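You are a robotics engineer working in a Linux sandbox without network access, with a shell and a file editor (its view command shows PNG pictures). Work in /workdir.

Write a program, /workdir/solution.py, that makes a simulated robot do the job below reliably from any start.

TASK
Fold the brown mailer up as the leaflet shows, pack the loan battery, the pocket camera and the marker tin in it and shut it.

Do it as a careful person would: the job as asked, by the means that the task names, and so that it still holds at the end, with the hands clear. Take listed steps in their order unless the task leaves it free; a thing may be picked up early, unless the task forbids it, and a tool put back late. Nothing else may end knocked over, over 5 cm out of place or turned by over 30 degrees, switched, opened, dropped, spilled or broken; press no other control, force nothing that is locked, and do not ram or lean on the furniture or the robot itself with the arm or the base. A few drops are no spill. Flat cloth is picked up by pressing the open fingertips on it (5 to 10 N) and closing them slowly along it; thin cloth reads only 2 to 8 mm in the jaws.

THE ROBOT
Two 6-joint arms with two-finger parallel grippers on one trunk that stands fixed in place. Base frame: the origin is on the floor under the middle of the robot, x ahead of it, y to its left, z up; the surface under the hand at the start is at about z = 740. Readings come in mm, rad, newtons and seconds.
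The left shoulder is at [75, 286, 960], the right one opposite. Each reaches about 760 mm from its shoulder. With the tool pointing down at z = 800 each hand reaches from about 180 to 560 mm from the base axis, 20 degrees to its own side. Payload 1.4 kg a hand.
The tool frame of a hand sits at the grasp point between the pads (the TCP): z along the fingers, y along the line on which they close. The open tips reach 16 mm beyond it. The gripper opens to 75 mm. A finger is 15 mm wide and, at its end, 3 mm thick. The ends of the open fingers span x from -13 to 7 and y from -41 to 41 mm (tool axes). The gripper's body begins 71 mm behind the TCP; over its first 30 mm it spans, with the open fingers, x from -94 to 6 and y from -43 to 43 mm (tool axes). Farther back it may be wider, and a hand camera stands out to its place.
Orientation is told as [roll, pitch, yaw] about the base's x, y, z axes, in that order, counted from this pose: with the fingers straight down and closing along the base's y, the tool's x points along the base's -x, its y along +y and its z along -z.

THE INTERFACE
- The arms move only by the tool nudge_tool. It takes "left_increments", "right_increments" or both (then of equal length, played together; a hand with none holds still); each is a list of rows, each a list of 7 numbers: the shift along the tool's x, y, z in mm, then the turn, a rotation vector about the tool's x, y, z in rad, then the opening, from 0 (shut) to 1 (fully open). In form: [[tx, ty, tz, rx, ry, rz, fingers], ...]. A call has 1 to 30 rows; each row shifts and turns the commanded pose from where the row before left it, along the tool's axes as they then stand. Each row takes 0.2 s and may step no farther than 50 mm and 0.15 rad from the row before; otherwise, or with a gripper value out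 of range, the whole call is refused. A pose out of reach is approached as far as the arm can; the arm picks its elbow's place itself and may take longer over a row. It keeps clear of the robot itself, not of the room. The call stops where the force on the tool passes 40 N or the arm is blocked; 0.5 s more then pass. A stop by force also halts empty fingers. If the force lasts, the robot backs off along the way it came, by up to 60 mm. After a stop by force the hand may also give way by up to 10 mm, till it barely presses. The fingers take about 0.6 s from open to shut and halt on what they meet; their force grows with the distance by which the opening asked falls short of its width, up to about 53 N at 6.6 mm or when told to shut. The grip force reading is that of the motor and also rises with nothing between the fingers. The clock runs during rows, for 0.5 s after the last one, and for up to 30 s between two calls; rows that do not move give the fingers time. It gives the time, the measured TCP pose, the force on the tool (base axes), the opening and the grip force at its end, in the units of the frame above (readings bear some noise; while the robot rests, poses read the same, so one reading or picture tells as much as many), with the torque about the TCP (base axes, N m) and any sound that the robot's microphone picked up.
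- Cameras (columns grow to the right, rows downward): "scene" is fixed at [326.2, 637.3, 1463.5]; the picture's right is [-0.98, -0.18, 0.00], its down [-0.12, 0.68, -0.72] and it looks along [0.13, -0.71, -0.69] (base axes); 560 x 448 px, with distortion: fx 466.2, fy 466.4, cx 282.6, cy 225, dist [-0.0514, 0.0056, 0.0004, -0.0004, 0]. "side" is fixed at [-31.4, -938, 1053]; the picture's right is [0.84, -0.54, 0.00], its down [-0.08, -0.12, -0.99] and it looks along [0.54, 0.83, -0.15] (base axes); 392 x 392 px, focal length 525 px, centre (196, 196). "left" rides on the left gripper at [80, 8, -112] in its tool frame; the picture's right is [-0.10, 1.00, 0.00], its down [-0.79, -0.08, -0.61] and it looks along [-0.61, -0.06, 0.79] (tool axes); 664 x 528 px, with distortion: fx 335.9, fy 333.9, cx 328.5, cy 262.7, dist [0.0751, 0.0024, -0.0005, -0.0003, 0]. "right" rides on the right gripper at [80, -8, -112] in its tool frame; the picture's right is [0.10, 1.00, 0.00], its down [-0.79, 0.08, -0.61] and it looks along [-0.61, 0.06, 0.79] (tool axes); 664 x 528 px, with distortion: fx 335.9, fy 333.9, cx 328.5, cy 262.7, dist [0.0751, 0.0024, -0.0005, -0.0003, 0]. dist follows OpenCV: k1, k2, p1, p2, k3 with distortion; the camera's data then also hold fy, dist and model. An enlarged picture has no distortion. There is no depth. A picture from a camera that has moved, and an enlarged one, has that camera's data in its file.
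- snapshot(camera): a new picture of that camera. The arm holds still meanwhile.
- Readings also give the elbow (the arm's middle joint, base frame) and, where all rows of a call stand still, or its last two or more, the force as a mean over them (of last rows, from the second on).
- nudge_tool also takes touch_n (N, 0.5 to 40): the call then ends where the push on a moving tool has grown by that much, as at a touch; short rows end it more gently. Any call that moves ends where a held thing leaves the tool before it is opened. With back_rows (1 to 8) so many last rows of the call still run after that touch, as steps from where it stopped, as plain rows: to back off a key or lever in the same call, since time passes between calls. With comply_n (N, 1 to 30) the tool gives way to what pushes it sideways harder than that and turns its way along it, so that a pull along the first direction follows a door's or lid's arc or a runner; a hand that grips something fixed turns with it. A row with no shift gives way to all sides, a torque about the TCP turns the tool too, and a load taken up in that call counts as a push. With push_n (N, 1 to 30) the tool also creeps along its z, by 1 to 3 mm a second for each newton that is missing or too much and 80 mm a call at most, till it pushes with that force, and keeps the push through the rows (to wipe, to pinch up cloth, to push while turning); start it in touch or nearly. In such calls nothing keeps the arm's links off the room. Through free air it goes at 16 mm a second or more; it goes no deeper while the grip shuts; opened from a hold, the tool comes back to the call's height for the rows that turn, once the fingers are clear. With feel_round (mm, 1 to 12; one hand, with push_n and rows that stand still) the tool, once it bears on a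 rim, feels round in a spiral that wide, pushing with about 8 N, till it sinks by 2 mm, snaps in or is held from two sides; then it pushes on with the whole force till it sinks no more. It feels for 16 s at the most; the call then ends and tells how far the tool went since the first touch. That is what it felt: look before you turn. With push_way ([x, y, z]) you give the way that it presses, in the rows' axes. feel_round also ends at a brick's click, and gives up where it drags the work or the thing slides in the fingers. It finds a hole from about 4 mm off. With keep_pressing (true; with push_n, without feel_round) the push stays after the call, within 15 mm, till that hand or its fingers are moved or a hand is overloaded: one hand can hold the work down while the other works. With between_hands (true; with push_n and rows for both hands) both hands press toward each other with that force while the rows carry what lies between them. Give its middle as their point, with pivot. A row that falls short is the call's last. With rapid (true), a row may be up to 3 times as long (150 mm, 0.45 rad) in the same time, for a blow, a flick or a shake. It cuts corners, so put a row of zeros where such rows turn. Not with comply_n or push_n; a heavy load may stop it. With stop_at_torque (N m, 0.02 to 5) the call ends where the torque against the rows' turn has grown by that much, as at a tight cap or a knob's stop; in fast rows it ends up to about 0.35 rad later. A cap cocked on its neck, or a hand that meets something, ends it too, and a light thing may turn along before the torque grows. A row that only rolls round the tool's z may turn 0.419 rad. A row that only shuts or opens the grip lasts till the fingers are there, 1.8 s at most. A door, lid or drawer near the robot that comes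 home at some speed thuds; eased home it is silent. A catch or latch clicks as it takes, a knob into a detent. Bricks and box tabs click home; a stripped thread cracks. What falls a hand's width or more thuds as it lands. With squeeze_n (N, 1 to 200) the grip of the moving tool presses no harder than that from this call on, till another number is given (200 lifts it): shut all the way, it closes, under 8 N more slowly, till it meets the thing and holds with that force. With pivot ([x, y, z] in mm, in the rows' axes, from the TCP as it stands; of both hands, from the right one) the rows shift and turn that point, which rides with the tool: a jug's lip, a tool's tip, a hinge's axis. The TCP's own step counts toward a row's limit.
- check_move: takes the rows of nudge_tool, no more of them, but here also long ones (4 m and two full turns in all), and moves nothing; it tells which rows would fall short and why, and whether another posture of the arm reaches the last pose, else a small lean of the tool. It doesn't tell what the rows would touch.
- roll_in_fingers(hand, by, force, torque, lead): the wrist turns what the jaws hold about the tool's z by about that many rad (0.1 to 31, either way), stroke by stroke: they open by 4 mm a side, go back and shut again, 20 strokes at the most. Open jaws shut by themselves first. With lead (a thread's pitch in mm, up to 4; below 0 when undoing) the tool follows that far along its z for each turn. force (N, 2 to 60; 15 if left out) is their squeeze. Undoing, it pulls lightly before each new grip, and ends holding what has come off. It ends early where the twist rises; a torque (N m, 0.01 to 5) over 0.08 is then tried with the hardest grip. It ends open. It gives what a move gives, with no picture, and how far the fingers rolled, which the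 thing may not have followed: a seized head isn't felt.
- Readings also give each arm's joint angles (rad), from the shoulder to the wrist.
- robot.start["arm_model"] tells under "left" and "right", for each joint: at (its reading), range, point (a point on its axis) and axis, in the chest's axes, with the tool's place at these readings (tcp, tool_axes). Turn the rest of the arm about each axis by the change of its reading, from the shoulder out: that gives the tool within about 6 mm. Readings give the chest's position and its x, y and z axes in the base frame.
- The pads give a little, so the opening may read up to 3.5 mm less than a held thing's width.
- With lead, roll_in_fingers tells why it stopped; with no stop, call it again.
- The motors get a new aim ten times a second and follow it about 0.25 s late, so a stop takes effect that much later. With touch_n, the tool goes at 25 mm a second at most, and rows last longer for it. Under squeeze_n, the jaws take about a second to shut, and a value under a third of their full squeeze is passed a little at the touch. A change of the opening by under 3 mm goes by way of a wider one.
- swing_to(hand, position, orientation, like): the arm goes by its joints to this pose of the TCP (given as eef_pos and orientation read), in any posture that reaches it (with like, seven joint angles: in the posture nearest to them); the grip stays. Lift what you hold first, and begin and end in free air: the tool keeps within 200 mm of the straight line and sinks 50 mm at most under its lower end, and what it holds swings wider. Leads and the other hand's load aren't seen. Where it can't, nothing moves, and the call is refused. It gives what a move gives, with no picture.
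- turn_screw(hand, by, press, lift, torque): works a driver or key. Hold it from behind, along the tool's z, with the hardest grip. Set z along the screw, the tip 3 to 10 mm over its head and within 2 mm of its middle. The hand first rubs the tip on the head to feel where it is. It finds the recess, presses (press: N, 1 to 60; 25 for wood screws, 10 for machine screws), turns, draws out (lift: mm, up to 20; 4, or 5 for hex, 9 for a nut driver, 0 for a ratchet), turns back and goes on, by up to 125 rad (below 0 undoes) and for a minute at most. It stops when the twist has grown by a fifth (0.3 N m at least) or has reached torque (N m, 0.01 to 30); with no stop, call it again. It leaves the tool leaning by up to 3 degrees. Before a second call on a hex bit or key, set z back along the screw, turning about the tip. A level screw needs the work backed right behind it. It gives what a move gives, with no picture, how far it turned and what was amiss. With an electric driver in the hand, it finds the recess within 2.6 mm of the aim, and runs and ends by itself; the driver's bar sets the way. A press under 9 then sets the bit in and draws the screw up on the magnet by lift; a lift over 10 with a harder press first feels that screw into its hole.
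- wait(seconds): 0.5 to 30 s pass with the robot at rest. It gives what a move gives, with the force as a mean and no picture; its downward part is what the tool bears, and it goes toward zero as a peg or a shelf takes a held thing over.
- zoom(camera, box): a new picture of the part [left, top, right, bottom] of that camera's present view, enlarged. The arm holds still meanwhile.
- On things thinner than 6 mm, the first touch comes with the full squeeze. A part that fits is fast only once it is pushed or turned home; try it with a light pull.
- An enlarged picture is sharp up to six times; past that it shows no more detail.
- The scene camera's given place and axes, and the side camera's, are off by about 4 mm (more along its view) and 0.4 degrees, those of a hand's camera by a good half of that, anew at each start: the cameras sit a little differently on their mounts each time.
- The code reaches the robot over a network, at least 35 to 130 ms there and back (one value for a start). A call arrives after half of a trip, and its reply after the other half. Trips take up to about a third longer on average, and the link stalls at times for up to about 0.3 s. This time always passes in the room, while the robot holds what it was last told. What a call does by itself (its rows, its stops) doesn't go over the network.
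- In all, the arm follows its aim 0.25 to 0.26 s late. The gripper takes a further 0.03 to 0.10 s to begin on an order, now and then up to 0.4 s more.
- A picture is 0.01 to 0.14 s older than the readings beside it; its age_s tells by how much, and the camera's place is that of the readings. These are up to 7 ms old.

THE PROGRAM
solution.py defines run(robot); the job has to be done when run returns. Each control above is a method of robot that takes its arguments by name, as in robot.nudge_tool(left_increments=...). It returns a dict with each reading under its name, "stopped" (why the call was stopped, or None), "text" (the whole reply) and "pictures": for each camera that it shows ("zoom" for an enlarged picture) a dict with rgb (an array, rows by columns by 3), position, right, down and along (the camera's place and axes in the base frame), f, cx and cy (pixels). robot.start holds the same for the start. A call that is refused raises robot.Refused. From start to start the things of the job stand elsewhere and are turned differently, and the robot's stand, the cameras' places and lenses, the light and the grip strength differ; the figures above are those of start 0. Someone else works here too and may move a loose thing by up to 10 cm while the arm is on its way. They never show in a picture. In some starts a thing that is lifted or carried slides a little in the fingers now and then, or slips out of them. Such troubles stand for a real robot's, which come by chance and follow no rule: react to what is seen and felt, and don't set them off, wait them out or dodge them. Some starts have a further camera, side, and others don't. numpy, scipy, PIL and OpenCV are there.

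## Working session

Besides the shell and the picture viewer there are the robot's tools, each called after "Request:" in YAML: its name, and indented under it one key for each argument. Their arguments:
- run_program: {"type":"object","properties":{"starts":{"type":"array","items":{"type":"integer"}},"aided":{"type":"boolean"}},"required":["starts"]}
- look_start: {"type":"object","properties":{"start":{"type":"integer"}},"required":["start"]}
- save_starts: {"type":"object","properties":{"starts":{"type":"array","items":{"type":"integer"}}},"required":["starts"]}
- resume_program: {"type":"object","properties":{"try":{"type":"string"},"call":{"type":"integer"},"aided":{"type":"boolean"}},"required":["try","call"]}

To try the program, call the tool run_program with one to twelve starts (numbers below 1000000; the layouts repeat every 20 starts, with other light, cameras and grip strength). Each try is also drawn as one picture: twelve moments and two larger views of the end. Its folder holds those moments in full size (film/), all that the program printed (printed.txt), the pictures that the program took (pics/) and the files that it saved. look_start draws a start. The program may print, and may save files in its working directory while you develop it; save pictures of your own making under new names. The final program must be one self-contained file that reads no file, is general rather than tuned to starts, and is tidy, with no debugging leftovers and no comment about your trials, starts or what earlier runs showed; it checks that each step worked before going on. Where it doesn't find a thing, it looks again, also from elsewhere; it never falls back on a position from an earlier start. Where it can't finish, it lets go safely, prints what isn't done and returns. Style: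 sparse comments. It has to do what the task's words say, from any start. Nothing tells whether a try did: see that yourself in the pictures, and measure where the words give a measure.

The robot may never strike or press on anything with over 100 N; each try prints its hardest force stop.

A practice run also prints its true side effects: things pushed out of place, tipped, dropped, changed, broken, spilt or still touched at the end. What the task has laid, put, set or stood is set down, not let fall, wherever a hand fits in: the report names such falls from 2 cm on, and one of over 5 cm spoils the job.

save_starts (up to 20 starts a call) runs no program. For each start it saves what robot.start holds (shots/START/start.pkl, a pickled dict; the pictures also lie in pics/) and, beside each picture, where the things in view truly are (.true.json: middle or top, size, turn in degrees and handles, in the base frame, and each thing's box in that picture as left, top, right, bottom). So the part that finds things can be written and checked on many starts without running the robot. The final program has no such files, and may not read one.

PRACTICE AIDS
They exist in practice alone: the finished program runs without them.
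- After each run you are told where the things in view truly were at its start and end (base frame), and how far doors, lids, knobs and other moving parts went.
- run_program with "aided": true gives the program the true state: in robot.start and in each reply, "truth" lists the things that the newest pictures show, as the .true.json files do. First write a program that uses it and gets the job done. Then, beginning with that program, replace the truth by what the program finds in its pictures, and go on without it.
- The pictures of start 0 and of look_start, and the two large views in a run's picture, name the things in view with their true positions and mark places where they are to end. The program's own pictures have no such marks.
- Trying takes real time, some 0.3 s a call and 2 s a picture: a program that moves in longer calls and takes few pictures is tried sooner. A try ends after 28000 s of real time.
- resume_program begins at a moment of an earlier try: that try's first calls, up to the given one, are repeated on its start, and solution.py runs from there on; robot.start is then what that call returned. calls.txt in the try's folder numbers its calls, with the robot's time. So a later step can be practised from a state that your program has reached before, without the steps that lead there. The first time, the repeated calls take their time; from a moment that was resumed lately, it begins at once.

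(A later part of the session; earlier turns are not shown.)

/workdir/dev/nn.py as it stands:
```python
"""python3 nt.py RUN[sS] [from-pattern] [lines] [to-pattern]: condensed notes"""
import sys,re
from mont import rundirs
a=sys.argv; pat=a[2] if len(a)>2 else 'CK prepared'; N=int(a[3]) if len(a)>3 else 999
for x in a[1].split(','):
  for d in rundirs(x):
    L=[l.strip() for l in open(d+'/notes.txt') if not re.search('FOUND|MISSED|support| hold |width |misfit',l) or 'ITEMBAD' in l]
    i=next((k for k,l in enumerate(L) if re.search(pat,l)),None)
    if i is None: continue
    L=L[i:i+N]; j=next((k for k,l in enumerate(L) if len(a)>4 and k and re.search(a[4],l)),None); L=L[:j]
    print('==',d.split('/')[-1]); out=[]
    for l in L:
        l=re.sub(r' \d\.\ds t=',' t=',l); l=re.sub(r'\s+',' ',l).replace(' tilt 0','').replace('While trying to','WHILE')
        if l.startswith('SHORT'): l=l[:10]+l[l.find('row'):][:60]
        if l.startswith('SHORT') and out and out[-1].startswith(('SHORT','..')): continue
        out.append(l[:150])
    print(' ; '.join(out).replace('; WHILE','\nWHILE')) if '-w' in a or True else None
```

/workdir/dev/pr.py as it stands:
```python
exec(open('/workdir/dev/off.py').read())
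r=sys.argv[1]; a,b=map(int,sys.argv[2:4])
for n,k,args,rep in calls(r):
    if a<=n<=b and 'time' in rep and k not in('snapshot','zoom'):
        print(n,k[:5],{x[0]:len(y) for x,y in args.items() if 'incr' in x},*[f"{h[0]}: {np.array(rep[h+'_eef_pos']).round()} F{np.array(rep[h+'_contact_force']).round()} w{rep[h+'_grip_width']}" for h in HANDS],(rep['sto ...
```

```bash
cd /workdir/dev; cat h_items.py
```

```text
# ---------------------------------------------------------------- seeing the three things
# A thing's frame: origin on the table under its middle (the camera's: of its body), x along its length or its lens.

THINGS = {'battery': (70, 40, 26), 'camera': (36, 36, 28), 'tin': (46, 46, 24)}
CIRCLE = np.array([[*way(a), 0] for a in range(0, 360, 15)])


def footprint(name):
    length, width, _ = THINGS[name]
    if name == 'tin':
        return CIRCLE[::3] * width / 2
    body = [[x * length / 2, y * width / 2, 0] for x in (-1, 0, 1) for y in (-1, 0, 1)]
    return np.array(body + [[36, -11, 0], [36, 11, 0]] * (name == 'camera'))


def yellowness(rgb):
    red, blue = tints(rgb)
    return np.clip((-blue - 0.4) / 0.4, 0, 1) * (red > -0.1) * (red < 0.36) * (rgb[..., 1] > 35)


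def is_red(rgb):
    red, blue = tints(rgb)
    return (red > 0.42) & (abs(blue + 0.07) < 0.2) & (rgb[..., 0] > 60)


def is_grey(rgb, least=45):
    red, blue = tints(rgb)
    return (red > -0.26) & (red < 0.12) & (abs(blue + 0.02) < 0.13) & (rgb[..., 1] > least)


def is_black(rgb, white):
    return np.clip((0.5 - rgb.max(-1) / white) / 0.12, 0, 1) * (tints(rgb)[0] > -0.28)


def likeness(view, name, tries, reach):
    """How well the thing fits the picture at each (x, y, yaw), from 0 to 1; its edges may be off by the reach."""
    length, width, height = THINGS[name]
    turns, at = Rotation.from_euler('z', -tries[:, 2:]).as_matrix(), np.column_stack([tries[:, :2], np.full(len(tries), TABLE)])

    def colours(points):
        return view.colours(view.project(at[:, None] + np.array(points, float) @ turns))
    rim, out = (CIRCLE * width / 2, CIRCLE) if name == 'tin' else edge_samples(np.array(symmetric([(length / 2, -width / 2),
                                                                                                    (length / 2, width / 2)])), 5)
    if name == 'battery':
        facing = ((view.place[:3, 3] - at[:, None] - rim @ turns) * (out @ turns)).sum(2) > 0
        rim = rim + np.where(facing, 0, height)[..., None] * UP
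        inner, outer = (yellowness(colours(rim + k * out)) for k in (-min(reach, 2.5), reach))
        return np.sqrt(np.clip(inner - outer, 0, 1).mean(1))
    inner, outer = (colours(rim + height * UP + k * reach * out) for k in (-1, 1))
    step = np.log(inner / outer)
    edge = np.minimum(1, abs(step.mean(2)) / 0.25 + step.std(2) / 0.05) * is_grey(inner, 50)
    top = colours(np.vstack([CIRCLE[::3] * r for r in (4, 9, 13)]) + height * UP)
    if name == 'tin':
        return edge.mean(1) * np.minimum(1, is_red(top).mean(1) / 0.4)
    light = np.median(top[..., 1], 1)[:, None]
    barrel = np.array([(x, y, 24 - abs(y) / 3) for x in (24, 28, 32) for y in (-6, 0, 6)])
    lens, *others = (is_black(colours(barrel @ rot(k * np.pi / 2 * UP).T), light).mean(1) for k in range(4))
    toward = ((view.place[:3, 3] - at)[:, None] * turns[:, :2]).sum(2) / (view.place[2, 3] - TABLE)
    stray = np.max(np.array(others) * (np.array([toward[:, 1], -toward[:, 0], -toward[:, 1]]) < 0.15), 0)
    beyond = is_black(colours([(54, y, 24) for y in (-6, 0, 6)]), light).mean(1)
    edge *= (step.mean(2) > 0) | ~is_grey(outer)
    return edge.mean(1) * is_grey(top, 85).mean(1) * (0.5 + 0.5 * lens) * (1 - 0.3 * beyond) * (1 - 0.15 * stray)


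def fit_thing(view, name, place):
    """The thing's place near a guess, and how well it fits there."""
    x = vec(*place[:2, 3], yaw_of(place))
    steps = np.stack(np.meshgrid(range(-2, 3), range(-2, 3), [0] if name == 'tin' else range(-2, 3)), -1).reshape(-1, 3)
    for size, reach in ((3, 4), (1.5, 2.5), (0.8, 1.6)):
        tries = x + steps * size * [1, 1, 0.03]
        scores = likeness(view, name, tries, reach)
        x = np.average(tries, 0, np.exp((scores - scores.max()) / 0.03))
    return planar(*x), likeness(view, name, x[None], 2.5)[0]


def find_thing(view, name, edge, near=None):
    """The thing's place and how well it fits, or None. Off the mat it is only looked for near a given spot."""
    rgb = from_above(view, THINGS[name][2])

    def share(mask, size):
        return cv2.blur(np.float32(mask), (int(size / GRID_STEP),) * 2)[::2, ::2]
    if name == 'camera':
        likely = (share(is_grey(rgb, 85), 24) > 0.7) & (share(rgb.max(2) < 75, 70) > 0.02)
    else:
        likely = share(is_red(rgb), 18) > 0.3 if name == 'tin' else share(yellowness(rgb) > 0.8, 55) > 0.15
    ground = from_above(view)
    steep = np.linalg.norm(GRID - view.place[:3, 3], axis=2)[::2, ::2] < 2.1 * (view.place[2, 3] - TABLE)
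    allowed = share(is_mat(ground) | is_card(ground), 100) > 0.12
    if near is not None:
        allowed |= np.linalg.norm(GRID[::2, ::2, :2] - near[:2], axis=2) < 125
    spots = GRID[::2, ::2][likely & steep & allowed & (GRID[::2, ::2, 0] > edge + 10)][:, :2]
    if not len(spots):
        return None
    yaws = np.radians({'battery': np.arange(0, 180, 10), 'camera': np.arange(0, 360, 15), 'tin': [0]}[name])
    scores = np.array([likeness(view, name, np.column_stack([spots, np.full(len(spots), yaw)]), 4) for yaw in yaws])
    fits = []
    for _ in range(3):
        i, j = np.unravel_index(scores.argmax(), scores.shape)
        fits.append(fit_thing(view, name, planar(*spots[j], yaws[i])))
        scores[:, np.linalg.norm(spots - spots[j], axis=1) < 12] = 0
    best = max(fits, key=lambda fit: fit[1])
    return best if best[1] > 0.72 else None


# ---------------------------------------------------------------- handling the things

PACKING_LEAN = 33
HAND_BULK = np.array([*itertools.product((6, -19, -44, -69, -94), (-43, 0, 43), (-71, -90)),
                      *itertools.product((-75, -14), (-25, 25), (-115, -145, -175, -205, -240)),
                      *itertools.product((68, 106), (-24, 24), (-102, -138)), (15, 0, -120), (42, 0, -120)], float)


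def hand_points(T, width):
    fingers = FINGERS[::5] + np.sign(FINGERS[::5, 1:2]) * [0, width / 2, 0]
    return apply(T, np.vstack([fingers, fingers * [1, -1, 1], HAND_BULK]))


def raised_card(bench):
    frames = stacked(bench.place, bench.angles)[EDGE_PANEL[::2]]
    card = np.einsum('nij,nj->ni', frames[:, :3, :3], EDGE_POINTS[::2]) + frames[:, :3, 3]
    return np.vstack([card[card[:, 2] > TABLE + 12], [[0, 0, 0]]])


def room(bench, s, T, width, ignore=None):
    """What a hand has to spare at a pose and above it, as a share of what it should have: in reach, from robot, mailer and things."""
    reach = min(bench.rig[HAND[s]].solve(shifted(T, z * UP))[1] / 0.3 for z in (0, 60))
    if reach < 0:
        return reach
    P = hand_points(T, width)
    others = [apply(place, footprint(name) + z * UP) for name, place in bench.things.items() if name != ignore for z in (12, 27)]
    card = cdist(np.vstack([P + z * UP for z in (0, 40, 80)]), raised_card(bench)).min()
    return min(reach, (P[:, 0].min() - 175) / 25, (card - 16) / 16, (cdist(P, np.vstack([*others, [[0, 0, 0]]])).min() - 8) / 12)


def beside(bench, s):
    return bench.tip(s, (235, -10, 140), (10, 30, 0))


def travel(bench, s, T, grip, clear):
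    """Brings a hand to a pose by the simplest of several ways that keeps it off the mailer."""
    rig, hand, card = bench.rig, HAND[s], raised_card(bench)

    def spare(X):
        return min(cdist(hand_points(X, 75), card).min(), 20 + 300 * rig[hand].solve(X)[1])

    def rank(route):
        height, *stops = route
        poses = []
        for A, B in zip([rig[hand].target] + stops, stops):
            up, down = raised(A, height), raised(B, height)
            poses += between(A, up, 25) + [row[0] for row in rig.sweep(hand, down, start=up)] + between(down, B, 25)
        return min(enough, *map(spare, poses))
    enough = min(32, spare(rig[hand].target) - 3, spare(T) - 3)
    height, *stops = max(((clear, T), (clear, beside(bench, s), T), (clear + 70, T), (clear + 70, beside(bench, s), T), (clear + 150, T)), key=rank)
    if height > clear or len(stops) > 1:
        note('detour', height, len(stops))
    for stop in stops:
        bench.bring(s, stop, grip, 0, height)


def grasp_pose(place, turn, lean, tilt=0.0):
    R = place[:3, :3] @ rot([0, 0, np.radians(turn)]) @ rot([np.radians(tilt), 0, 0]) @ leaning(0, lean)
    return pose(R, place[:3, 3] + (15 + 6 * way(lean)[1]) * UP - R @ [0, 0, 9])


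def grasps(bench, name, place, packing):
    """The ways to grasp a thing there, best first, as (room, side, turn, lean)."""
    turns = {'battery': range(0, 360, 180), 'camera': range(0, 360, 180 if packing else 90), 'tin': range(0, 360, 20)}[name]
    found = []
    for s, hand in HAND.items():
        across = max(0, s * place[1, 3])
        for turn in turns if across < 130 else ():
            aside = abs(wrap(yaw_of(place) + np.radians(turn - heading_to(hand, place[:3, 3]))))
            for lean in (PACKING_LEAN,) if packing else (PACKING_LEAN, 20, 6, 41, 49):
                if aside < 2.1 and distance_to(hand, place[:3, 3]) < 720:
                    spare = room(bench, s, grasp_pose(place, turn, lean), opening_for(name, turn), name)
                    rank = min(spare, 1) - 0.1 * aside - abs(lean - 28) / 100 - across / 200 - 0.5 * (name == 'camera' and turn % 180 > 0)
                    found.append((rank, spare, s, turn, lean))
    return [grasp[1:] for grasp in sorted(found, reverse=True) if grasp[1] > 0.1]


def width_for(name, turn):
    return 54 if name == 'camera' and turn % 180 else THINGS[name][1]


def opening_for(name, turn):
    return min(75, width_for(name, turn) + 24)


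def gripped(name, place, turn):
    """The spot of a thing that comes between the fingers."""
    return place @ pose(p=[9 * (width_for(name, turn) == 54), 0, 0])


def go_round(bench, s, grip=None):
    """Takes a hand to the side of the mailer, if its lid is up."""
    if bench.angles['back'] > 45 and gap(bench.rig[HAND[s]].target, parked(HAND[s]))[0] > 20:
        travel(bench, s, beside(bench, s), grip, 110)


def look_at(bench, spot, distance):
    """A picture of a spot by the hand that is nearer to it; None if it cannot get there."""
    s = 1 if spot[1] < bench.place[1, 3] else -1
    for farther, lean, twist in [(d, lean, twist) for d in (0, 50, 110) for twist in (0, -45, 45) for lean in (-15, 5, 25)]:
        T = viewpoint(bench.rig, HAND[s], vec(*spot[:2], TABLE), distance + farther, lean, twist)
        if T is not None and room(bench, s, T, 75) > 0.4:
            if bench.reached(s)[0] < 150:
                go_round(bench, s)
            travel(bench, s, T, 1.0, 100)
            return bench.rig.look(HAND[s])
    return None


def locate(bench, name):
    """Finds a thing with a hand camera: where it was, else where the scene camera shows it, else all over the mat."""
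    table, last = bench.table, bench.things.pop(name)[:3, 3] if name in bench.things else None

    def spots():
        if last is not None:
            yield last, 220
            yield last, 330
        found = find_thing(bench.rig.look('scene', vec(table.edge + 220, table.middle, TABLE), 380), name, table.edge, last)
        if found is not None:
            yield found[0][:3, 3], 220
        for y in (table.right + 70, table.left - 70, table.middle):
            for x in (90, 260, 420):
                yield vec(table.edge + x, y), 330
    for spot, distance in spots():
        for _ in range(2):
            view = look_at(bench, spot, distance)
            found = None if view is None else find_thing(view, name, table.edge, last)
            if found is None:
                break
            bench.things[name] = found[0]
            if np.linalg.norm(found[0][:2, 3] - spot[:2]) < 45:
                break
            spot, distance = found[0][:3, 3], 220
        if name in bench.things:
            return bench.things[name]
    raise Unfinished('the ' + name + ' was not found')


def take(bench, name, s, turn, lean):
    """Grasps and lifts a thing, if it is still where it was seen."""
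    rig, hand, place = bench.rig, HAND[s], bench.things[name]
    T = grasp_pose(gripped(name, place, turn), turn, lean)
    travel(bench, s, shifted(T, 45 * UP), opening_for(name, turn) / 75, 80)
    now, share = fit_thing(rig.look(hand), name, place)
    note('hover', name, round(share, 2), difference(inv(place) @ now)[[0, 1, 5]] * [1, 1, 57])
    if share < 0.45 or gap(now, place)[0] > 9:
        raise Mishap('it has moved')
    bench.go(s, T, step=10)
    rig.grasp(hand, 30)
    bench.go(s, shifted(T, 60 * UP), step=12)
    check_hold(bench, name, s, turn)


def check_hold(bench, name, s, turn):
    note('width', name, bench.rig.width(HAND[s]))
    if abs(bench.rig.width(HAND[s]) + 1.5 - width_for(name, turn)) > 5:
        raise Mishap('it is not in the fingers')


def put(bench, name, s, turn, T, spare, above):
    travel(bench, s, shifted(T, above * UP), None, 90)
    check_hold(bench, name, s, turn)
    bench.go(s, shifted(T, 10 * UP), shifted(T, -2 * UP), step=7)
    note('put', name, bench.rig[HAND[s]].pose[:3, 3] - T[:3, 3])
    if gap(T, bench.rig[HAND[s]].pose)[0] > 14:
        bench.go(s, shifted(T, above * UP))
        raise Mishap('something is in the way')
    bench.go(s, min(1.0, (width_for(name, turn) + 2 * spare) / 75))
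    bench.go(s, shifted(T, (above + 15) * UP), step=12)


def carry(bench, name, grasp, place, into_box=False, tilt=0.0):
    """Takes a thing to a place; where that fails with the thing in the hand, it is put back."""
    s, turn, lean = grasp
    bench.rig.dropped = None
    try:
        take(bench, name, s, turn, lean)
        if into_box:
            go_round(bench, s)
        put(bench, name, s, turn, grasp_pose(gripped(name, place, turn), turn, lean, tilt), *((2.2, 62) if into_box else (7, 35)))
    except Mishap:
        if bench.rig[HAND[s]].grip == 0 and bench.rig.width(HAND[s]) > 15:
            T = grasp_pose(gripped(name, bench.things[name], turn), turn, lean)
            if into_box:
                go_round(bench, s)
            bench.bring(s, T, None, 35, 90)
            bench.go(s, 1.0)
        elif bench.rig.dropped is not None:
            bench.things[name] = planar(*bench.rig.dropped[:2, 3], 0)
        raise
    bench.things[name] = place


# ---------------------------------------------------------------- making room

class Table:
    """The mat, and how far each spot of it is from anything else."""

    def __init__(self, views, blank):
        mat = np.any([is_mat(from_above(view)) for view in views], 0) | (blank_mask(blank, GRID.shape[:2], GRID[0, 0, :2], GRID_STEP) > 0)
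        _, labels, stats, _ = cv2.connectedComponentsWithStats(cv2.morphologyEx(np.uint8(mat), cv2.MORPH_OPEN, np.ones((7, 7), np.uint8)))
        mat = labels == 1 + stats[1:, 4].argmax()
        x, y = GRID[..., 0], GRID[..., 1]
        bare = mat & (cv2.dilate(blank_mask(blank, mat.shape, GRID[0, 0, :2], GRID_STEP), np.ones((11, 11), np.uint8)) == 0)
        self.edge = x[bare.sum(1) > 25, 0].min() - 12
        self.right, self.left = y[0, bare.sum(0) > 25][[0, -1]]
        self.middle = (self.right + self.left) / 2
        near = (x > self.edge) & (x < self.edge + 395) & (y > self.right - 12) & (y < self.left + 45)
        self.clearance = cv2.distanceTransform(np.uint8((near | mat) & (x > self.edge)), cv2.DIST_L2, 3) * GRID_STEP

    def spare(self, points):
        rows, columns = np.moveaxis(np.int32((points[..., :2] - GRID[0, 0, :2]) / GRID_STEP), -1, 0)
        return self.clearance[np.clip(rows, 0, len(GRID) - 1), np.clip(columns, 0, GRID.shape[1] - 1)]


# Where the blank lies and the hands pass low, as (u, u, v, v) in the mailer frame, with +u on the leading side.
BLANK_ZONES = ((-204, 204, -52, 52), (-141, 141, -103, 103), (-132, 132, 103, 200), (-84, 84, 200, 249))
BACK_ZONES = BLANK_ZONES + ((-266, 238, -60, 60), (100, 305, 122, 238), (130, 215, 60, 122))
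SIDE_ZONES = ((-266, 376, -76, 26), (-266, 238, -76, 60), (-238, 232, -76, 100), (-212, 212, -103, 152), (215, 320, -190, -130))


def outside(points, zones):
    """How far points lie outside all zones, each given as (mailer place, leading side, rectangles)."""
    least = np.full(points.shape[:-1], np.inf)
    for place, s, boxes in zones:
        u, v, _ = np.moveaxis(apply(inv(place), points), -1, 0)
        for u0, u1, v0, v1 in boxes:
            du, dv = np.maximum(u0 - s * u, s * u - u1), np.maximum(v0 - v, v - v1)
            least = np.minimum(least, np.minimum(np.maximum(du, dv), 0) + np.hypot(np.maximum(du, 0), np.maximum(dv, 0)))
    return least


def find_spot(bench, name, grasp, zones, wishes):
    """Where a hand can set a thing down outside the zones, best also outside the wished ones, and pick it up for packing."""
    s, turn, lean = grasp
    hand, spots = HAND[s], GRID[::4, ::4].reshape(-1, 3)
    spots = spots[(bench.table.spare(spots) > 30) & (abs(distance_to(hand, spots.T) - 420) < 240) & (s * spots[:, 1] < 60)]
    spots = spots[outside(spots, zones) > 20]
    others = [place[:3, 3] for other, place in bench.things.items() if other != name]
    apart = cdist(spots, others + [np.zeros(3)]).min(1)
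    options = []
    for aside in (0, -30, 30, -60, 60):
        yaws = np.radians(heading_to(hand, spots.T) + aside - turn)
        points = spots[:, None] + np.einsum('nij,kj->nki', Rotation.from_euler('z', yaws[:, None]).as_matrix(), footprint(name))
        far = np.clip((spots[:, 0] - bench.table.edge - 330) / 3, 0, 15)
        spare = np.minimum(outside(points, zones), bench.table.spare(points) - 6 - far[:, None]).min(1)
        rank = np.minimum(spare, 15) + np.clip(outside(points, wishes).min(1), -10, 15) - abs(aside) / 30
        rank -= np.linalg.norm(spots - bench.things[name][:3, 3], axis=1) / 150
        rank -= np.clip(100 - apart, 0, None) / 2
        free = (spare > 2) & (apart > 78)
        options += [(r, *spot[:2], yaw) for r, spot, yaw in zip(rank[free], spots[free], yaws[free])]
    for _, *where in sorted(options, reverse=True)[:900]:
        place = planar(*where)
        if room(bench, s, grasp_pose(gripped(name, place, turn), turn, lean), width_for(name, turn) + 14, name) > 0.3:
            if grasps(bench, name, place, True):
                return place
    return None


def move_aside(bench, name, zones, wishes=()):
    for _, *grasp in grasps(bench, name, bench.things[name], False)[:4]:
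        place = find_spot(bench, name, grasp, zones, wishes)
        if place is not None:
            return carry(bench, name, grasp, place)
    draw_nearer(bench, name)


def draw_nearer(bench, name, press=4.0):
    """Presses the fingertips on a thing that cannot be grasped where it is, and slides it to a better place."""
    place, options = bench.things[name], []
    others = [other[:3, 3] for key, other in bench.things.items() if key != name] + [np.zeros(3)]
    for (s, hand), lean, aside in itertools.product(HAND.items(), (20, 38, 52), range(-90, 91, 30)):
        heading = heading_to(hand, place[:3, 3])
        R, along = leaning(heading, lean), -vec(*way(heading + aside), 0)
        T = pose(R, place[:3, 3] + THINGS[name][2] * UP - 6 * along - R @ PAD)
        track = place[:3, 3] + np.outer((25, 50, 75), along)
        spare = min(*(room(bench, s, shifted(T, d * along), 0, name) for d in (0, 75)), (bench.table.spare(track[-1]) - 20) / 20,
                    (cdist(track, others).min() - 62) / 15, (cdist(track, raised_card(bench)).min() - 50) / 20)
        if spare > 0 and s * place[1, 3] < 130:
            good = bool(grasps(bench, name, shifted(place, 75 * along), False))
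            options.append((good + min(spare, 1) - abs(aside) / 120, len(options), s, T, along))
    if not options:
        raise Mishap('there is no way to move it aside')
    *_, s, T, along = max(options)
    note('draw nearer', name, s, along)
    travel(bench, s, shifted(T, 20 * UP), 0.0, 80)
    bench.go(s, T, -press * UP, step=10)
    bench.go(s, press * (0.5 * along - UP), shifted(T, 75 * along), step=7)
    bench.go(s, FREE, shifted(T, 70 * along + 50 * UP))
    bench.things[name] = shifted(place, 70 * along)


def clear_zones(bench, zones, wishes=()):
    """Moves the things out of the zones."""
    def in_the_way(name):
        return outside(apply(bench.things[name], footprint(name)), zones).min() < 1
    if not any(in_the_way(name) for name in THINGS):
        return
    if bench.holds:
        bench.let_go()
    bench.park()
    for name in list(THINGS) * 4:
        if in_the_way(name):
            try:
                locate(bench, name)
                if in_the_way(name):
                    move_aside(bench, name, zones, wishes)
                    locate(bench, name)
            except Mishap as mishap:
                print('While trying to move the ' + name + ':', mishap)
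                bench.let_go()
            for s in HAND:
                go_round(bench, s)
            bench.park()
    if any(in_the_way(name) for name in THINGS):
        raise Unfinished('could not make room for folding')
```

```bash
cd /workdir/dev; for s in 14 11; do echo == $s; cut -c1-130 ../runs/060_start$s/notes.txt | grep -vE "support|misfit" | tail -42 | sed -E 's/^ +//' | tr '\n' ';'; echo; done; echo == 17; sed -n '/ 37[0-9] /,$p' ../runs/060_start17/notes.txt | cut -c1-130| grep -vE "support|misfit" | sed -E 's/^ +//' | tr '\n' ';'
```

```text
== 14
44 MISSED camera right [272.1 294.5];47 MISSED camera right [312.6 126.1];38 FOUND tin left [1. 7.] 0 1.0 ITEMBAD;44 FOUND tin right [-4.6  1.5] 0 1.0 ;47 FOUND tin right [-2.5  1. ] 0 1.0 ;49 MISSED camera scene [234.6 122.4];51 MISSED camera right [ 46.5 133.8];53 MISSED camera right [232.9 178.3];57 MISSED camera left [240.8 435.1];59 FOUND camera left [-445.2  129.9] -33 0.8 ITEMBAD;61 table 248.0 -247.5 375.0 -1 [398.   15.9];64 FOUND battery left [ 0.2 -3.3] 0 1.0 ;70 MISSED camera scene [234.6 122.4];72 MISSED camera right [ 45.  136.5];74 MISSED camera right [233.2 181.6];78 MISSED camera left [243.4 435.3];80 FOUND camera left [-446.7  132.3] -32 0.78 ITEMBAD;84 hover camera 0.23 [0.6 8.3 1.6];While trying to move the camera: it has moved;92 MISSED camera scene [234.6 122.4];94 MISSED camera right [ 47.6 133.7];96 MISSED camera right [232.1 178.8];100 MISSED camera left [244.7 432.1];102 FOUND camera left [-446.7  132.3] -29 0.75 ITEMBAD;106 hover camera 0.24 [0.6 8.2 0.4];While trying to move the camera: it has moved;114 MISSED camera scene [234.6 122.4];116 MISSED camera right [ 43.9 132.2];118 MISSED camera right [231.8 179.4];122 MISSED camera left [242.6 433.6];124 FOUND camera left [-445.4  131.9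] -34 0.77 ITEMBAD;128 hover camera 0.25 [-2.   7.5  2. ];While trying to move the camera: it has moved;136 MISSED camera scene [234.6 122.4];138 MISSED camera right [ 43.2 134.4];140 MISSED camera right [233.7 179.1];144 MISSED camera left [243.5 432.2];146 FOUND camera left [-445.7  132.5] -35 0.77 ITEMBAD;150 hover camera 0.24 [0.1 8.5 2.4];While trying to move the camera: it has moved;FAILED could not make room for folding clear_zones<slide_to<prepare<job<guarded;END t 220.8 calls 153 cpu 22;
== 11
114 STEP lift a side flap;117 hold 1 [ 1.8  2.4 -2.6];125 SEE  | moved -0,0,-0 | err 0.2,-0.1,0.1  0.1s t=207 ;125 STEP lift a side flap;133 SEE  | moved -0,0,-0 | err 0.3,0.1,0.1  0.1s t=224 ;138 pinched 1.2:  o-=5 t-=30 i-=10 | -0,-0,-0 tilt 0;142 lifted:   | -3,-20,2 tilt 28;146 propped:  w+=2 fe-=2 o-=1 t-=24 i-=7 | -2,-6,-2 tilt 14;149 hold -1 [ 2.4 -1.9 -0.6];152 front over:  F=75 B=6 lid=4 w+=7 | -4,-39,1 tilt 75;157 hold -1 [ 3.1  2.  -1. ];159 back over:  F=33 B=78 lid=8 w+=17 | -4,-1,2 tilt 0;165 SEE B=37 lid=1 | moved -4,-1,2 | err 0.5,-0.2,-0.3  0.2s t=292 ;165 STEP raise the back wall;168 hold -1 [ 1.9 -2.1 -0.7];171 back over:  lid=16 be+=-8 be-=-9 | -0,0,0 tilt 0;177 SEE B=88 lid=4 be-=-1 | moved -1,-1,-1 | err -1.3,3.6,0.6 F:-7 B:+3 lid:-4 w-:+12 0.6s t=340 TRACKBAD;182 FOUND camera right [-2.1  1.2] 0 0.91 ;184 hover camera 0.09 [ 3.6 -0.9 -0.4];While trying to move the camera: it has moved;191 FOUND camera right [-2.8  0.1] 1 1.0 ;193 FOUND camera right [-1.1 -0.1] 1 1.0 ;195 hover camera 1.0 [-0.1  1.5  1.2];198 width camera 39.0;199 LEFT stopped in row 1 (right hand): the held ;200 settle right True 3.0;201 settle right True 3.0;While trying to move the camera: it is not in the fingers;209 settle left True 15.1;210 settle left True 15.1;212 settle left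 False 14.5;214 settle left False 11.9;215 settle left False 11.6;216 settle left False 11.6;222 MISSED camera right [224.7 172.8];224 MISSED camera right [255.7 166.6];225 FOUND camera scene [ 4.7 -7.1] 44 0.85 ITEMBAD;227 MISSED camera right [305.1 149.2];229 MISSED camera right [254.9 211.5];233 MISSED camera left [ 43.6 358.7];FAILED the camera was not found locate<clear_zones<fold_and_pack<job<guarded;END t 447.2 calls 245 cpu 17;
== 17
330 SEE  | moved 1,1,0 | err -1.0,-1.0,-0.1 lid:-5 w-:-3 0.4s t=684 ;330 STEP lock the left side wall;330 STEP raise the first side wall;333 hold 1 [ 2.8 -4.1 -2. ];338 pinched 1.1:  t-=31 i-=12 | 0,1,0 tilt 0;340 raised:  B=87 fe-=89 be-=89 o-=85 t-=13 i-=2 | 0,1,0 tilt 0;345 SEE fe-=85 be-=86 | moved 0,1,0 | err -2.0,-1.4,-0.4 B:+3 lid:-5 w+:-3 fe-:+3 w-:-3 0.2s t=711 ;349 over:  F=85 fe-=90 be-=90 o-=90 t-=49 i-=14 | 2,1,0 tilt 0;352 down:  o-=89 t-=89 i-=74 | 2,1,0 tilt 0;353 LEFT stopped in row 2 (left hand): the held t;355 shut 5.7 [91.3 -6.3 19.9]:  t-=72 i-=109 | 3,0,-1 tilt 0;HEARD 356 click;357 drawn 6.5 [ 91.4 -11.4  11.8]:  t-=89 i-=92 | 3,0,-1 tilt 0;360 settle left True 5.1;361 settle left True 4.9;366 SEE t-=86 | moved 3,0,-1 | err -1.0,-0.9,-0.9 B:+4 lid:-5 w+:-3 0.1s t=745 ;368 STEP lock the right side wall;373 settle right True 7.6;374 settle right True 7.6;380 tilted:  i-=94 | -5,-0,-0 tilt 12;383 under:  o+=10 t+=6 i+=5 | -2,2,-0 tilt 1;385 over:  fe+=101 be+=97 o+=91 i+=13 w+=154 | -3,2,-0 tilt 0;388 down:  fe+=89 be+=90 o+=89 t+=90 i+=73 w+=80 | -3,2,-0 tilt 0;390 shut 5.6 [91.7 -5.2 19.6]:  t+=71 i+=110 | -3,2,1 tilt 0;HEARD 391 click;392 drawn 6.3 [ 91.6 -10.8  12.9]:  t+=88 i+=92 | -3,2,1 tilt 0;397 SEE B=84 lid=-1 t+=86 | moved -3,2,-0 | err -1.7,-1.3,0.3 w-:-3 0.4s t=799 ;403 SEE  | moved 2,1,-0 | err -1.5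,-1.1,0.3 w-:-3 0.1s t=806 ;406 FOUND battery left [-2.1  0.6] -3 0.78 ;408 hover battery 0.91 [-2.3 -3.   1.8];411 width battery 39.9;413 width battery 39.5;414 put battery [ 3.1 -5.8  3.6];418 packed battery:   | 1,1,-0 tilt 0;422 SEE  | moved 1,1,-0 | err -1.9,-1.2,0.2 w-:-3 0.1s t=839 ;425 FOUND camera right [ 3.  -4.9] 1 0.89 ;426 settle right False 9.0;427 settle right False 6.6;428 settle right False 6.7;431 hover camera 0.79 [ 5.1  9.1 -0.9];While trying to pack the camera: it has moved;440 SEE  | moved 2,1,-0 | err -1.0,-1.4,0.0 w-:-3 0.1s t=872 ;443 FOUND camera right [ 3.8 -4.8] -1 0.82 ITEMBAD;444 settle right False 9.4;445 settle right False 7.4;446 settle right False 6.9;449 hover camera 0.91 [2.2 8.2 4.8];452 width camera 53.3;454 settle right True 8.6;455 settle right True 9.3;While trying to pack the camera: stopped in row 11 (right hand): the arm was blocked; the commanded pose is now the measured one;464 settle left True 5.7;465 settle left True 5.7;473 SEE  | moved 1,1,-0 | err -1.5,-1.5,0.1 w-:-3 0.1s t=926 ;476 FOUND camera right [ 3.7 -3.1] 0 0.81 ;477 settle right False 6.2;478 settle right False 8.7;479 settle right False 8.2;481 settle right False 13.3;482 settle right False 13.3;483 settle right False 13.8;While trying to pack the camera: the arm does not get there;488 settle right False 7.1;489 settle right False 6.9;490 settle right False 7.0;498 SEE  | moved 1,2,-0 | err -0.9,-1.4,0.1 w-:-3 0.1s t=968 ;501 FOUND camera right [5.4 0.6] -4 0.82 ;502 settle right False 9.8;504 hover camera 0.89 [0.6 3.8 7. ];507 width camera 53.5;509 settle right True 14.3;510 settle right True 15.6;513 settle right False 23.9;514 settle right False 22.7;515 settle right False 22.5;517 settle right False 15.8;518 settle right False 15.8;519 settle right False 15.7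;While trying to pack the camera: stopped in row 11 (right hand): the arm was blocked; the commanded pose is now the measured one;527 settle left True 5.3;528 settle left True 5.4;FAILED could not pack the camera pack_all<fold_and_pack<job<guarded;END t 1024.1 calls 531 cpu 35;
```

```bash
cd /workdir/dev; python3 mont.py 60s14:44,47,72,74,59,70 3 1200; cp ../pics/m.png ../pics/m1.png; python3 mont.py 60s11:182,184,191,195,222,225 60s17:383,385,425 3 1200
```

```text
6
9
```

View /workdir/pics/m1.png

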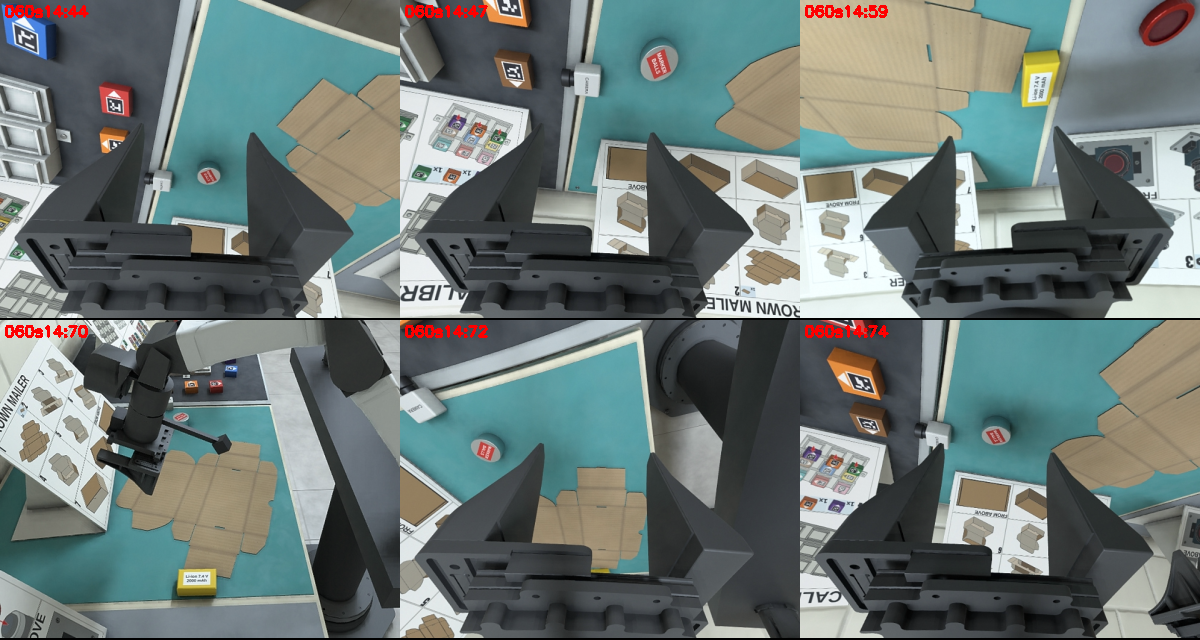

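View /workdir/pics/m.png

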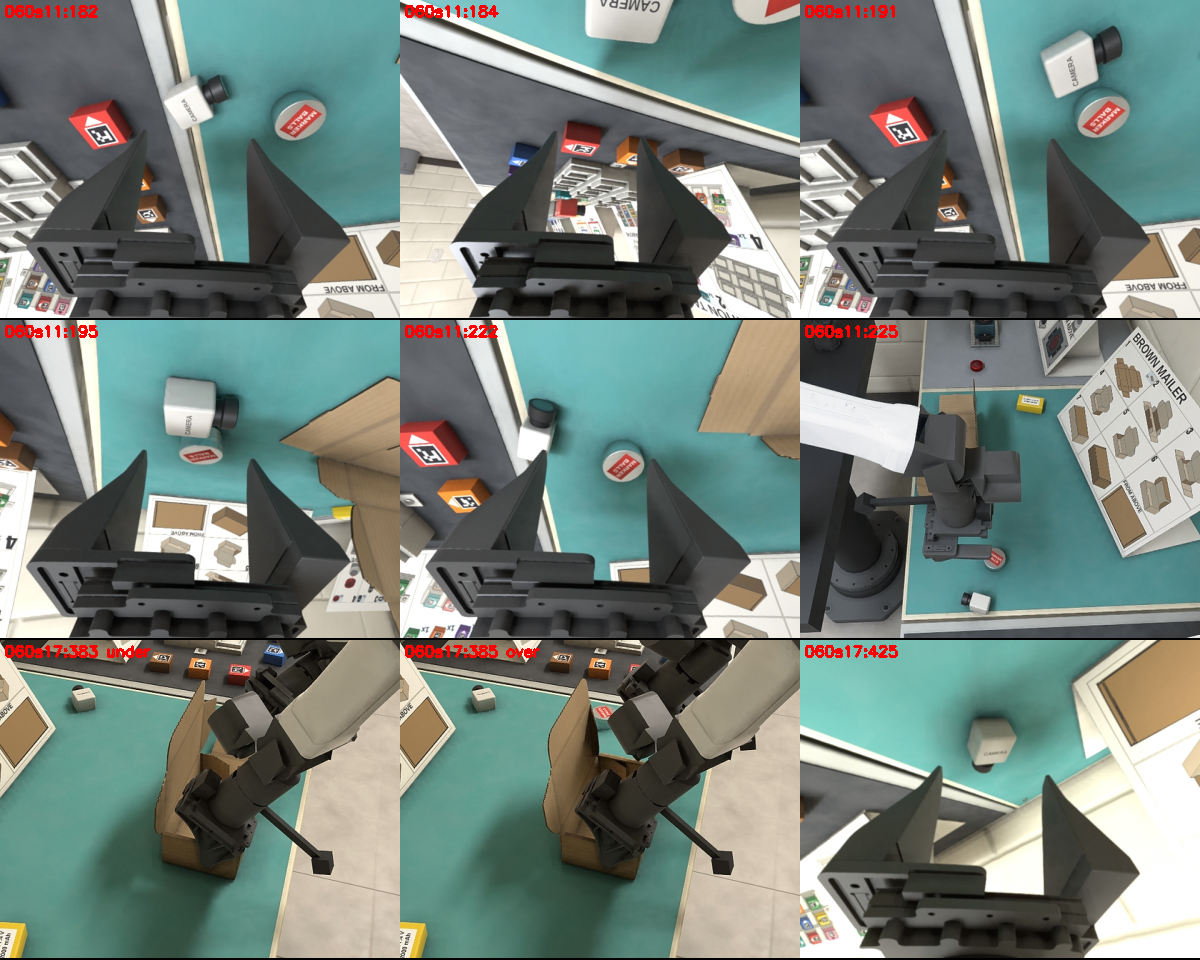

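```bash
cd /workdir/dev; python3 pr.py 60s17 448 462 | cut -c1-220; grep -E "SHORT" ../runs/060_start17/notes.txt | head -5; python3 nn.py 60s17 "STEP straighten" 24 "STEP lock the left" | cut -c1-1800; cat j_shut.py; sed -n 1,60p a_kin.py
```

```text
448 wait {} l: [346.  82. 948.] F[-0. -1. -0.] w74.7 r: [ 722. -282.  825.] F[-2.  1.  0.] w74.9 
450 nudge {'r': 5} l: [346.  82. 948.] F[ 0.  0. -0.] w74.7 r: [ 724. -284.  782.] F[0. 0. 1.] w74.9 
451 nudge {'r': 6} l: [346.  82. 948.] F[-0. -1. -0.] w74.7 r: [ 722. -284.  777.] F[-2. -0. -1.] w53.3 
452 nudge {'r': 5} l: [346.  81. 948.] F[-0. -0. -0.] w74.7 r: [ 721. -283.  839.] F[-2.  0. -2.] w53.3 
453 nudge {'r': 11} l: [346.  82. 948.] F[-0.  1. -0.] w74.7 r: [ 570. -208.  811.] F[ 2.  0. -1.] w53.3 stopped in row 11 (right hand): the arm was blocked; the com
454 nudge {'r': 3} l: [346.  82. 948.] F[-0.  0.  1.] w74.7 r: [ 565. -209.  833.] F[-0.  0. -2.] w53.3 
455 wait {} l: [346.  82. 948.] F[ 0.  0. -1.] w74.7 r: [ 565. -209.  832.] F[ 0. -0. -1.] w53.3 
456 nudge {'r': 1} l: [346.  82. 948.] F[-0. -1.  0.] w74.7 r: [ 568. -208.  836.] F[ 1.  1. -1.] w53.3 
457 wait {} l: [346.  82. 948.] F[ 1. -1.  0.] w74.7 r: [ 568. -208.  836.] F[ 1. -0. -0.] w53.3 
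458 nudge {'r': 9} l: [346.  82. 948.] F[-0. -0.  0.] w74.7 r: [ 715. -284.  802.] F[-4.  1. -0.] w53.3 
459 nudge {'r': 3} l: [346.  82. 948.] F[-0.  0.  0.] w74.7 r: [ 720. -284.  777.] F[-2. -0. -0.] w53.3 
460 nudge {'r': 3} l: [346.  82. 948.] F[-0.  0.  1.] w74.7 r: [ 720. -284.  777.] F[-2.  0.  0.] w75.1 
461 nudge {'r': 8} l: [346.  82. 948.] F[0. 1. 0.] w74.7 r: [ 686. -310.  825.] F[-2.  1.  0.] w75.1 
462 nudge {'l': 8} l: [ 336.  109. 1010.] F[ 2. -2. -1.] w74.7 r: [ 686. -310.  825.] F[-1. -0. -1.] w75.1 
== 060_start17
180 STEP straighten the wing ; 188 pinched 0.0: B=66 lid=5 be+=-1 w+=12 t-=1 i-=-1 | 41,-4,-3 
WHILE straighten the wing: the fingers missed the card ; 195 SEE t-=9 | moved 41,-4,-3 | err -1.0,-0.4,-0.4 lid:-5 tuck:+4 t-:+14 w-:+34 t=402 TRACKBAD ; 195 STEP straighten the wing ; 195 realign 32 -8 -1 ; 203 pinched 0.0: i-=1 | 16,3,0 
WHILE straighten the wing: the fingers missed the card ; 210 SEE | moved 16,3,0 | err -0.4,-1.1,0.0 lid:-5 tuck:+4 o-:-5 t-:+13 t=430 TRACKBAD ; 210 STEP fold the right front ear ; 210 realign 48 -6 -1 ; 218 pinched 0.0: t-=13 | 22,3,1 
WHILE fold the right front ear: the fingers missed the card ; 225 SEE | moved 22,3,1 | err -0.4,-1.2,-0.3 lid:-5 tuck:+4 o-:-3 t-:+8 t=457 TRACKBAD ; 225 STEP fold the right front ear ; 225 realign 70 -5 0 ; 233 pinched 0.0: t-=15 i-=4 | 21,3,0 
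WHILE fold the right front ear: the fingers missed the card ; 240 SEE | moved 21,3,0 | err -0.5,-1.8,-0.1 lid:-5 tuck:+4 t-:+3 t=483 ; 240 STEP fold the right front ear ; 240 realign 91 -3 0 ; 248 pinched 1.0: t-=19 i-=7 | 23,2,1 ; 256 SEE t-=15 i-=3 | moved 22,2,0 | err -0.2,-1.3,-0.3 lid:-5 tuck:+5 t=512 ; 264 front ear+ over: F=80 fe+=149 | 0,1,0


# ---------------------------------------------------------------- shutting

def fold_tuck(bench, s):
    """Pinches the tuck flap by its corner and turns it forward."""
    def at(angle):
        F = bench.place @ panel_frames({**bench.angles, 'lid': bench.angles['lid'] - 0.12 * (angle - start), 'tuck': angle})['tuck']
        R = F[:3, :3] @ tool_axes([-s * 0.94, -0.34, 0], [0, -1, 0])
        return pose(R, apply(F, [s * 62, 220, CARD / 2]) - R @ TIP)
    start = bench.angles['tuck']
    clamp(bench, -s)
    bench.bring(s, at(start) @ pose(p=[0, 0, -45]), 0.7, 0)
    bench.go(s, at(start), step=15)
    bench.pinch(s)
    bench.go(s, *[at(a) for a in np.linspace(start, 90, 10)])
    show(bench, 'tuck over')
    bench.rig.wait(8)
    bench.go(s, *[at(a) for a in range(90, 49, -10)])
    bench.go(s, 0.2, at(50) @ pose(p=[0, 0, -60]))
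    bench.angles['tuck'] = 48


def fold_wing(bench, s):
    """The leading finger takes the wing round, the other passes behind the lid, and the jaws press the fold."""
    rig, hand, name = bench.rig, HAND[s], 'wing' + MARK[s]
    clamp(bench, -s)
    bench.ensure('start a wing', lambda a: a[name] > 22, lambda: bend_wing(bench, s, 70), {name: (-20, 70)})
    lid = panel_frames(bench.angles)['lid']

    def at(angle, radius, off, force=0.0, open_to=None):
        out, up = way(angle)
        point = apply(lid, [87.4 + radius * out + off * up, 143, radius * up - off * out])
        width = 0 if open_to is None else radius * up - off * out + open_to
        return (bench.tip(s, point, (90, 66, 0), (-2, width / 2 + 1.2, 15.6)), width / 75,
                bench.push(s, *(force * lid[:3, :3] @ [-up, 0, out])))
    bench.bring(s, shifted(at(0, 65, 6)[0], bench.push(s, 0, -15, 0)), 0.0, 0, 90)
    bench.go(s, at(0, 60, 8), at(5, 33, 6), step=15)
    bench.go(s, *[at(a, 30, 2, 0.9) for a in (25, 40, 55)], step=7)
    bench.go(s, *[at(a, 29, 2, 1.3, 14) for a in (70, 85, 100, 115, 130)], step=6)
    shut = bench.tip(s, apply(lid, [62, 143, 4]), (90, 66, 0), (-2, 0, 15.6))
    rig.play({hand: rig.line(hand, at(140, 30, 2, 1.0, 9), (shut, 0.1, FREE), step=4) + [(shut, 0.0, FREE)] * 5}, squeeze_n=12)
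    show(bench, 'wing shut %.1f' % rig.width(hand))
    bench.go(s, at(130, 30, 2, 0, 10), at(105, 36, 3, 0, 10), at(80, 40, 6, 0, 10), step=8)
    bench.shift(s, 45, 0, 15)
    bench.angles[name] = 94


def on_tuck(bench, s, lid, tuck, force, drag=0.0):
    angles = {**bench.angles, 'back': 90, 'lid': lid, 'tuck': tuck}
    T, push = bench.behind(s, 'tuck', angles, (12, 229), (45, np.interp(lid + tuck, (60, 170), (20, 56)), 45), force)
    return T, push + drag * (bench.place @ panel_frames(angles)['tuck'])[:3, 1]


def on_lid(bench, s, lid, force, drag=0.0):
    angles = {**bench.angles, 'back': 91, 'lid': lid}
    attitude = (np.interp(lid, (10, 50), (103, 88)), np.interp(lid, (10, 20, 80), (63, 60, 45)), -90)
    T, push = bench.behind(s, 'lid', angles, (10, 186), attitude, force)
    return T, push + drag * (bench.place @ panel_frames(angles)['lid'])[:3, 1]


def shut_lid(bench, s):
    """One hand steers the tuck flap in behind the front wall while the other lowers the lid."""
    rig = bench.rig
    bench.bring(s, on_tuck(bench, s, -4, 35, 0)[0], 0.0, 20, 225)
    bench.go(s, *[on_tuck(bench, s, *k) for k in ((-4, 50, 0.6), (0, 65, 1.6), (6, 76, 2), (14, 82, 2.2), (22, 86, 2.3), (18, 98, 2.6),
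                                                  (13, 110, 2.9), (10, 121, 3.1, 0.4), (8, 130, 3.2, 0.7))], step=5)
    bench.angles.update(lid=8, tuck=130)
    show(bench, 'tuck over')
    bench.bring(-s, shifted(on_lid(bench, -s, 8, 0)[0], bench.push(-s, 0, 22, 3)), 0.0, 25, 180)
    bench.go(-s, on_lid(bench, -s, 8, 0), on_lid(bench, -s, 8, 1), step=8)
    for keys in (((11, 125), (14, 120), (18, 116), (22, 114), (26, 113), (30, 112)), ((34, 112), (38, 112), (42, 112), (46, 112), (50, 112), (55, 111)),
                 ((60, 110), (64, 110), (68, 109), (71, 108), (74, 106))):
        rig.play({HAND[s]: rig.line(HAND[s], *[on_tuck(bench, s, a, t, np.interp(t, (110, 130), (1.8, 3))) for a, t in keys], step=20),
                  HAND[-s]: rig.line(HAND[-s], *[on_lid(bench, -s, a, 1.4, 0.3) for a, _ in keys], step=20)})
        bench.angles.update(lid=keys[-1][0], tuck=keys[-1][1])
        show(bench, 'lid %d' % keys[-1][0])
    bench.shift(s, 20, -30, 25)
    press_lid(bench, -s, 1)


def press_lid(bench, s, rounds):
    """Holds the lid down till its crease has taken a set."""
    bench.go(s, *[on_lid(bench, s, a, f) for a, f in ((80, 2), (86, 3), (90, 6), (91, 8))], step=3)
    bench.angles.update(lid=90, tuck=90)
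    show(bench, 'pressed')
    for _ in range(rounds):
        bench.rig.wait(30)
    bench.shift(s, 0, 0, 40, step=6)
    show(bench, 'released')
    bench.rig.wait(10)


def press_again(bench, s):
    bench.bring(s, on_lid(bench, s, min(bench.angles['lid'], 80) - 4, 0)[0], 0.0, 20, 130)
    press_lid(bench, s, 2)


def shut(bench, s):
    for side in (s, -s):
        name = 'wing' + MARK[side]
        bench.ensure(f'fold the {HAND[side]} wing', lambda a: a[name] > 88, lambda: fold_wing(bench, side), {name: (0, 125)})
        if side == s:
            unclamp(bench, -s)
            bench.inspect()
    bench.ensure('fold the tuck flap', lambda a: a['tuck'] > 35, lambda: fold_tuck(bench, -s), {'lid': (-15, 20), 'tuck': (0, 80)})
    unclamp(bench, s)
    bench.inspect()
    bench.ensure('lower the lid', lambda a: a['lid'] > 60, lambda: shut_lid(bench, -s), {'lid': (0, 95), 'tuck': (30, 120)}, 1)
    bench.ensure('shut the lid', lambda a: a['back'] + a['lid'] > 176, lambda: press_again(bench, s), {'lid': (50, 95)})
import itertools
import re

import numpy as np
import cv2
from scipy.optimize import least_squares
from scipy.spatial.distance import cdist
from scipy.spatial.transform import Rotation

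HANDS = ('left', 'right')
SIDE = {'left': 1, 'right': -1}
TABLE = 740.0
UP = np.array([0.0, 0.0, 1.0])
DOWN_AXES = np.diag([-1.0, 1.0, -1.0])
JOINT_ZERO = np.array([0, 0, 1, 1, 1, 0]) * np.pi / 2
STIFFNESS = np.array([80.0, 80, 80, 10, 10, 10])
JOINT_LOW = np.array([-2.583, -1.535, 0.035, -1.535, 0.035, -2.059])
JOINT_HIGH = np.array([3.019, 2.059, 3.054, 1.535, 3.106, 2.059])


# ---------------------------------------------------------------- geometry

def vec(*a):
    return np.array(a, float)


def unit(v):
    v = np.asarray(v, float)
    return v / np.linalg.norm(v)


def rot(v):
    return cv2.Rodrigues(np.asarray(v, float).reshape(3))[0]


def rotvec(R):
    return Rotation.from_matrix(R).as_rotvec()


def pose(R=None, p=None):
    T = np.eye(4)
    if R is not None:
        T[:3, :3] = R
    if p is not None:
        T[:3, 3] = p
    return T


def inv(T):
    return pose(T[:3, :3].T, -T[:3, :3].T @ T[:3, 3])


def apply(T, p):
    return np.asarray(p, float) @ T[:3, :3].T + T[:3, 3]


def about(point, turn):
    R = rot(turn)
    return pose(R, point - R @ np.asarray(point, float))
```

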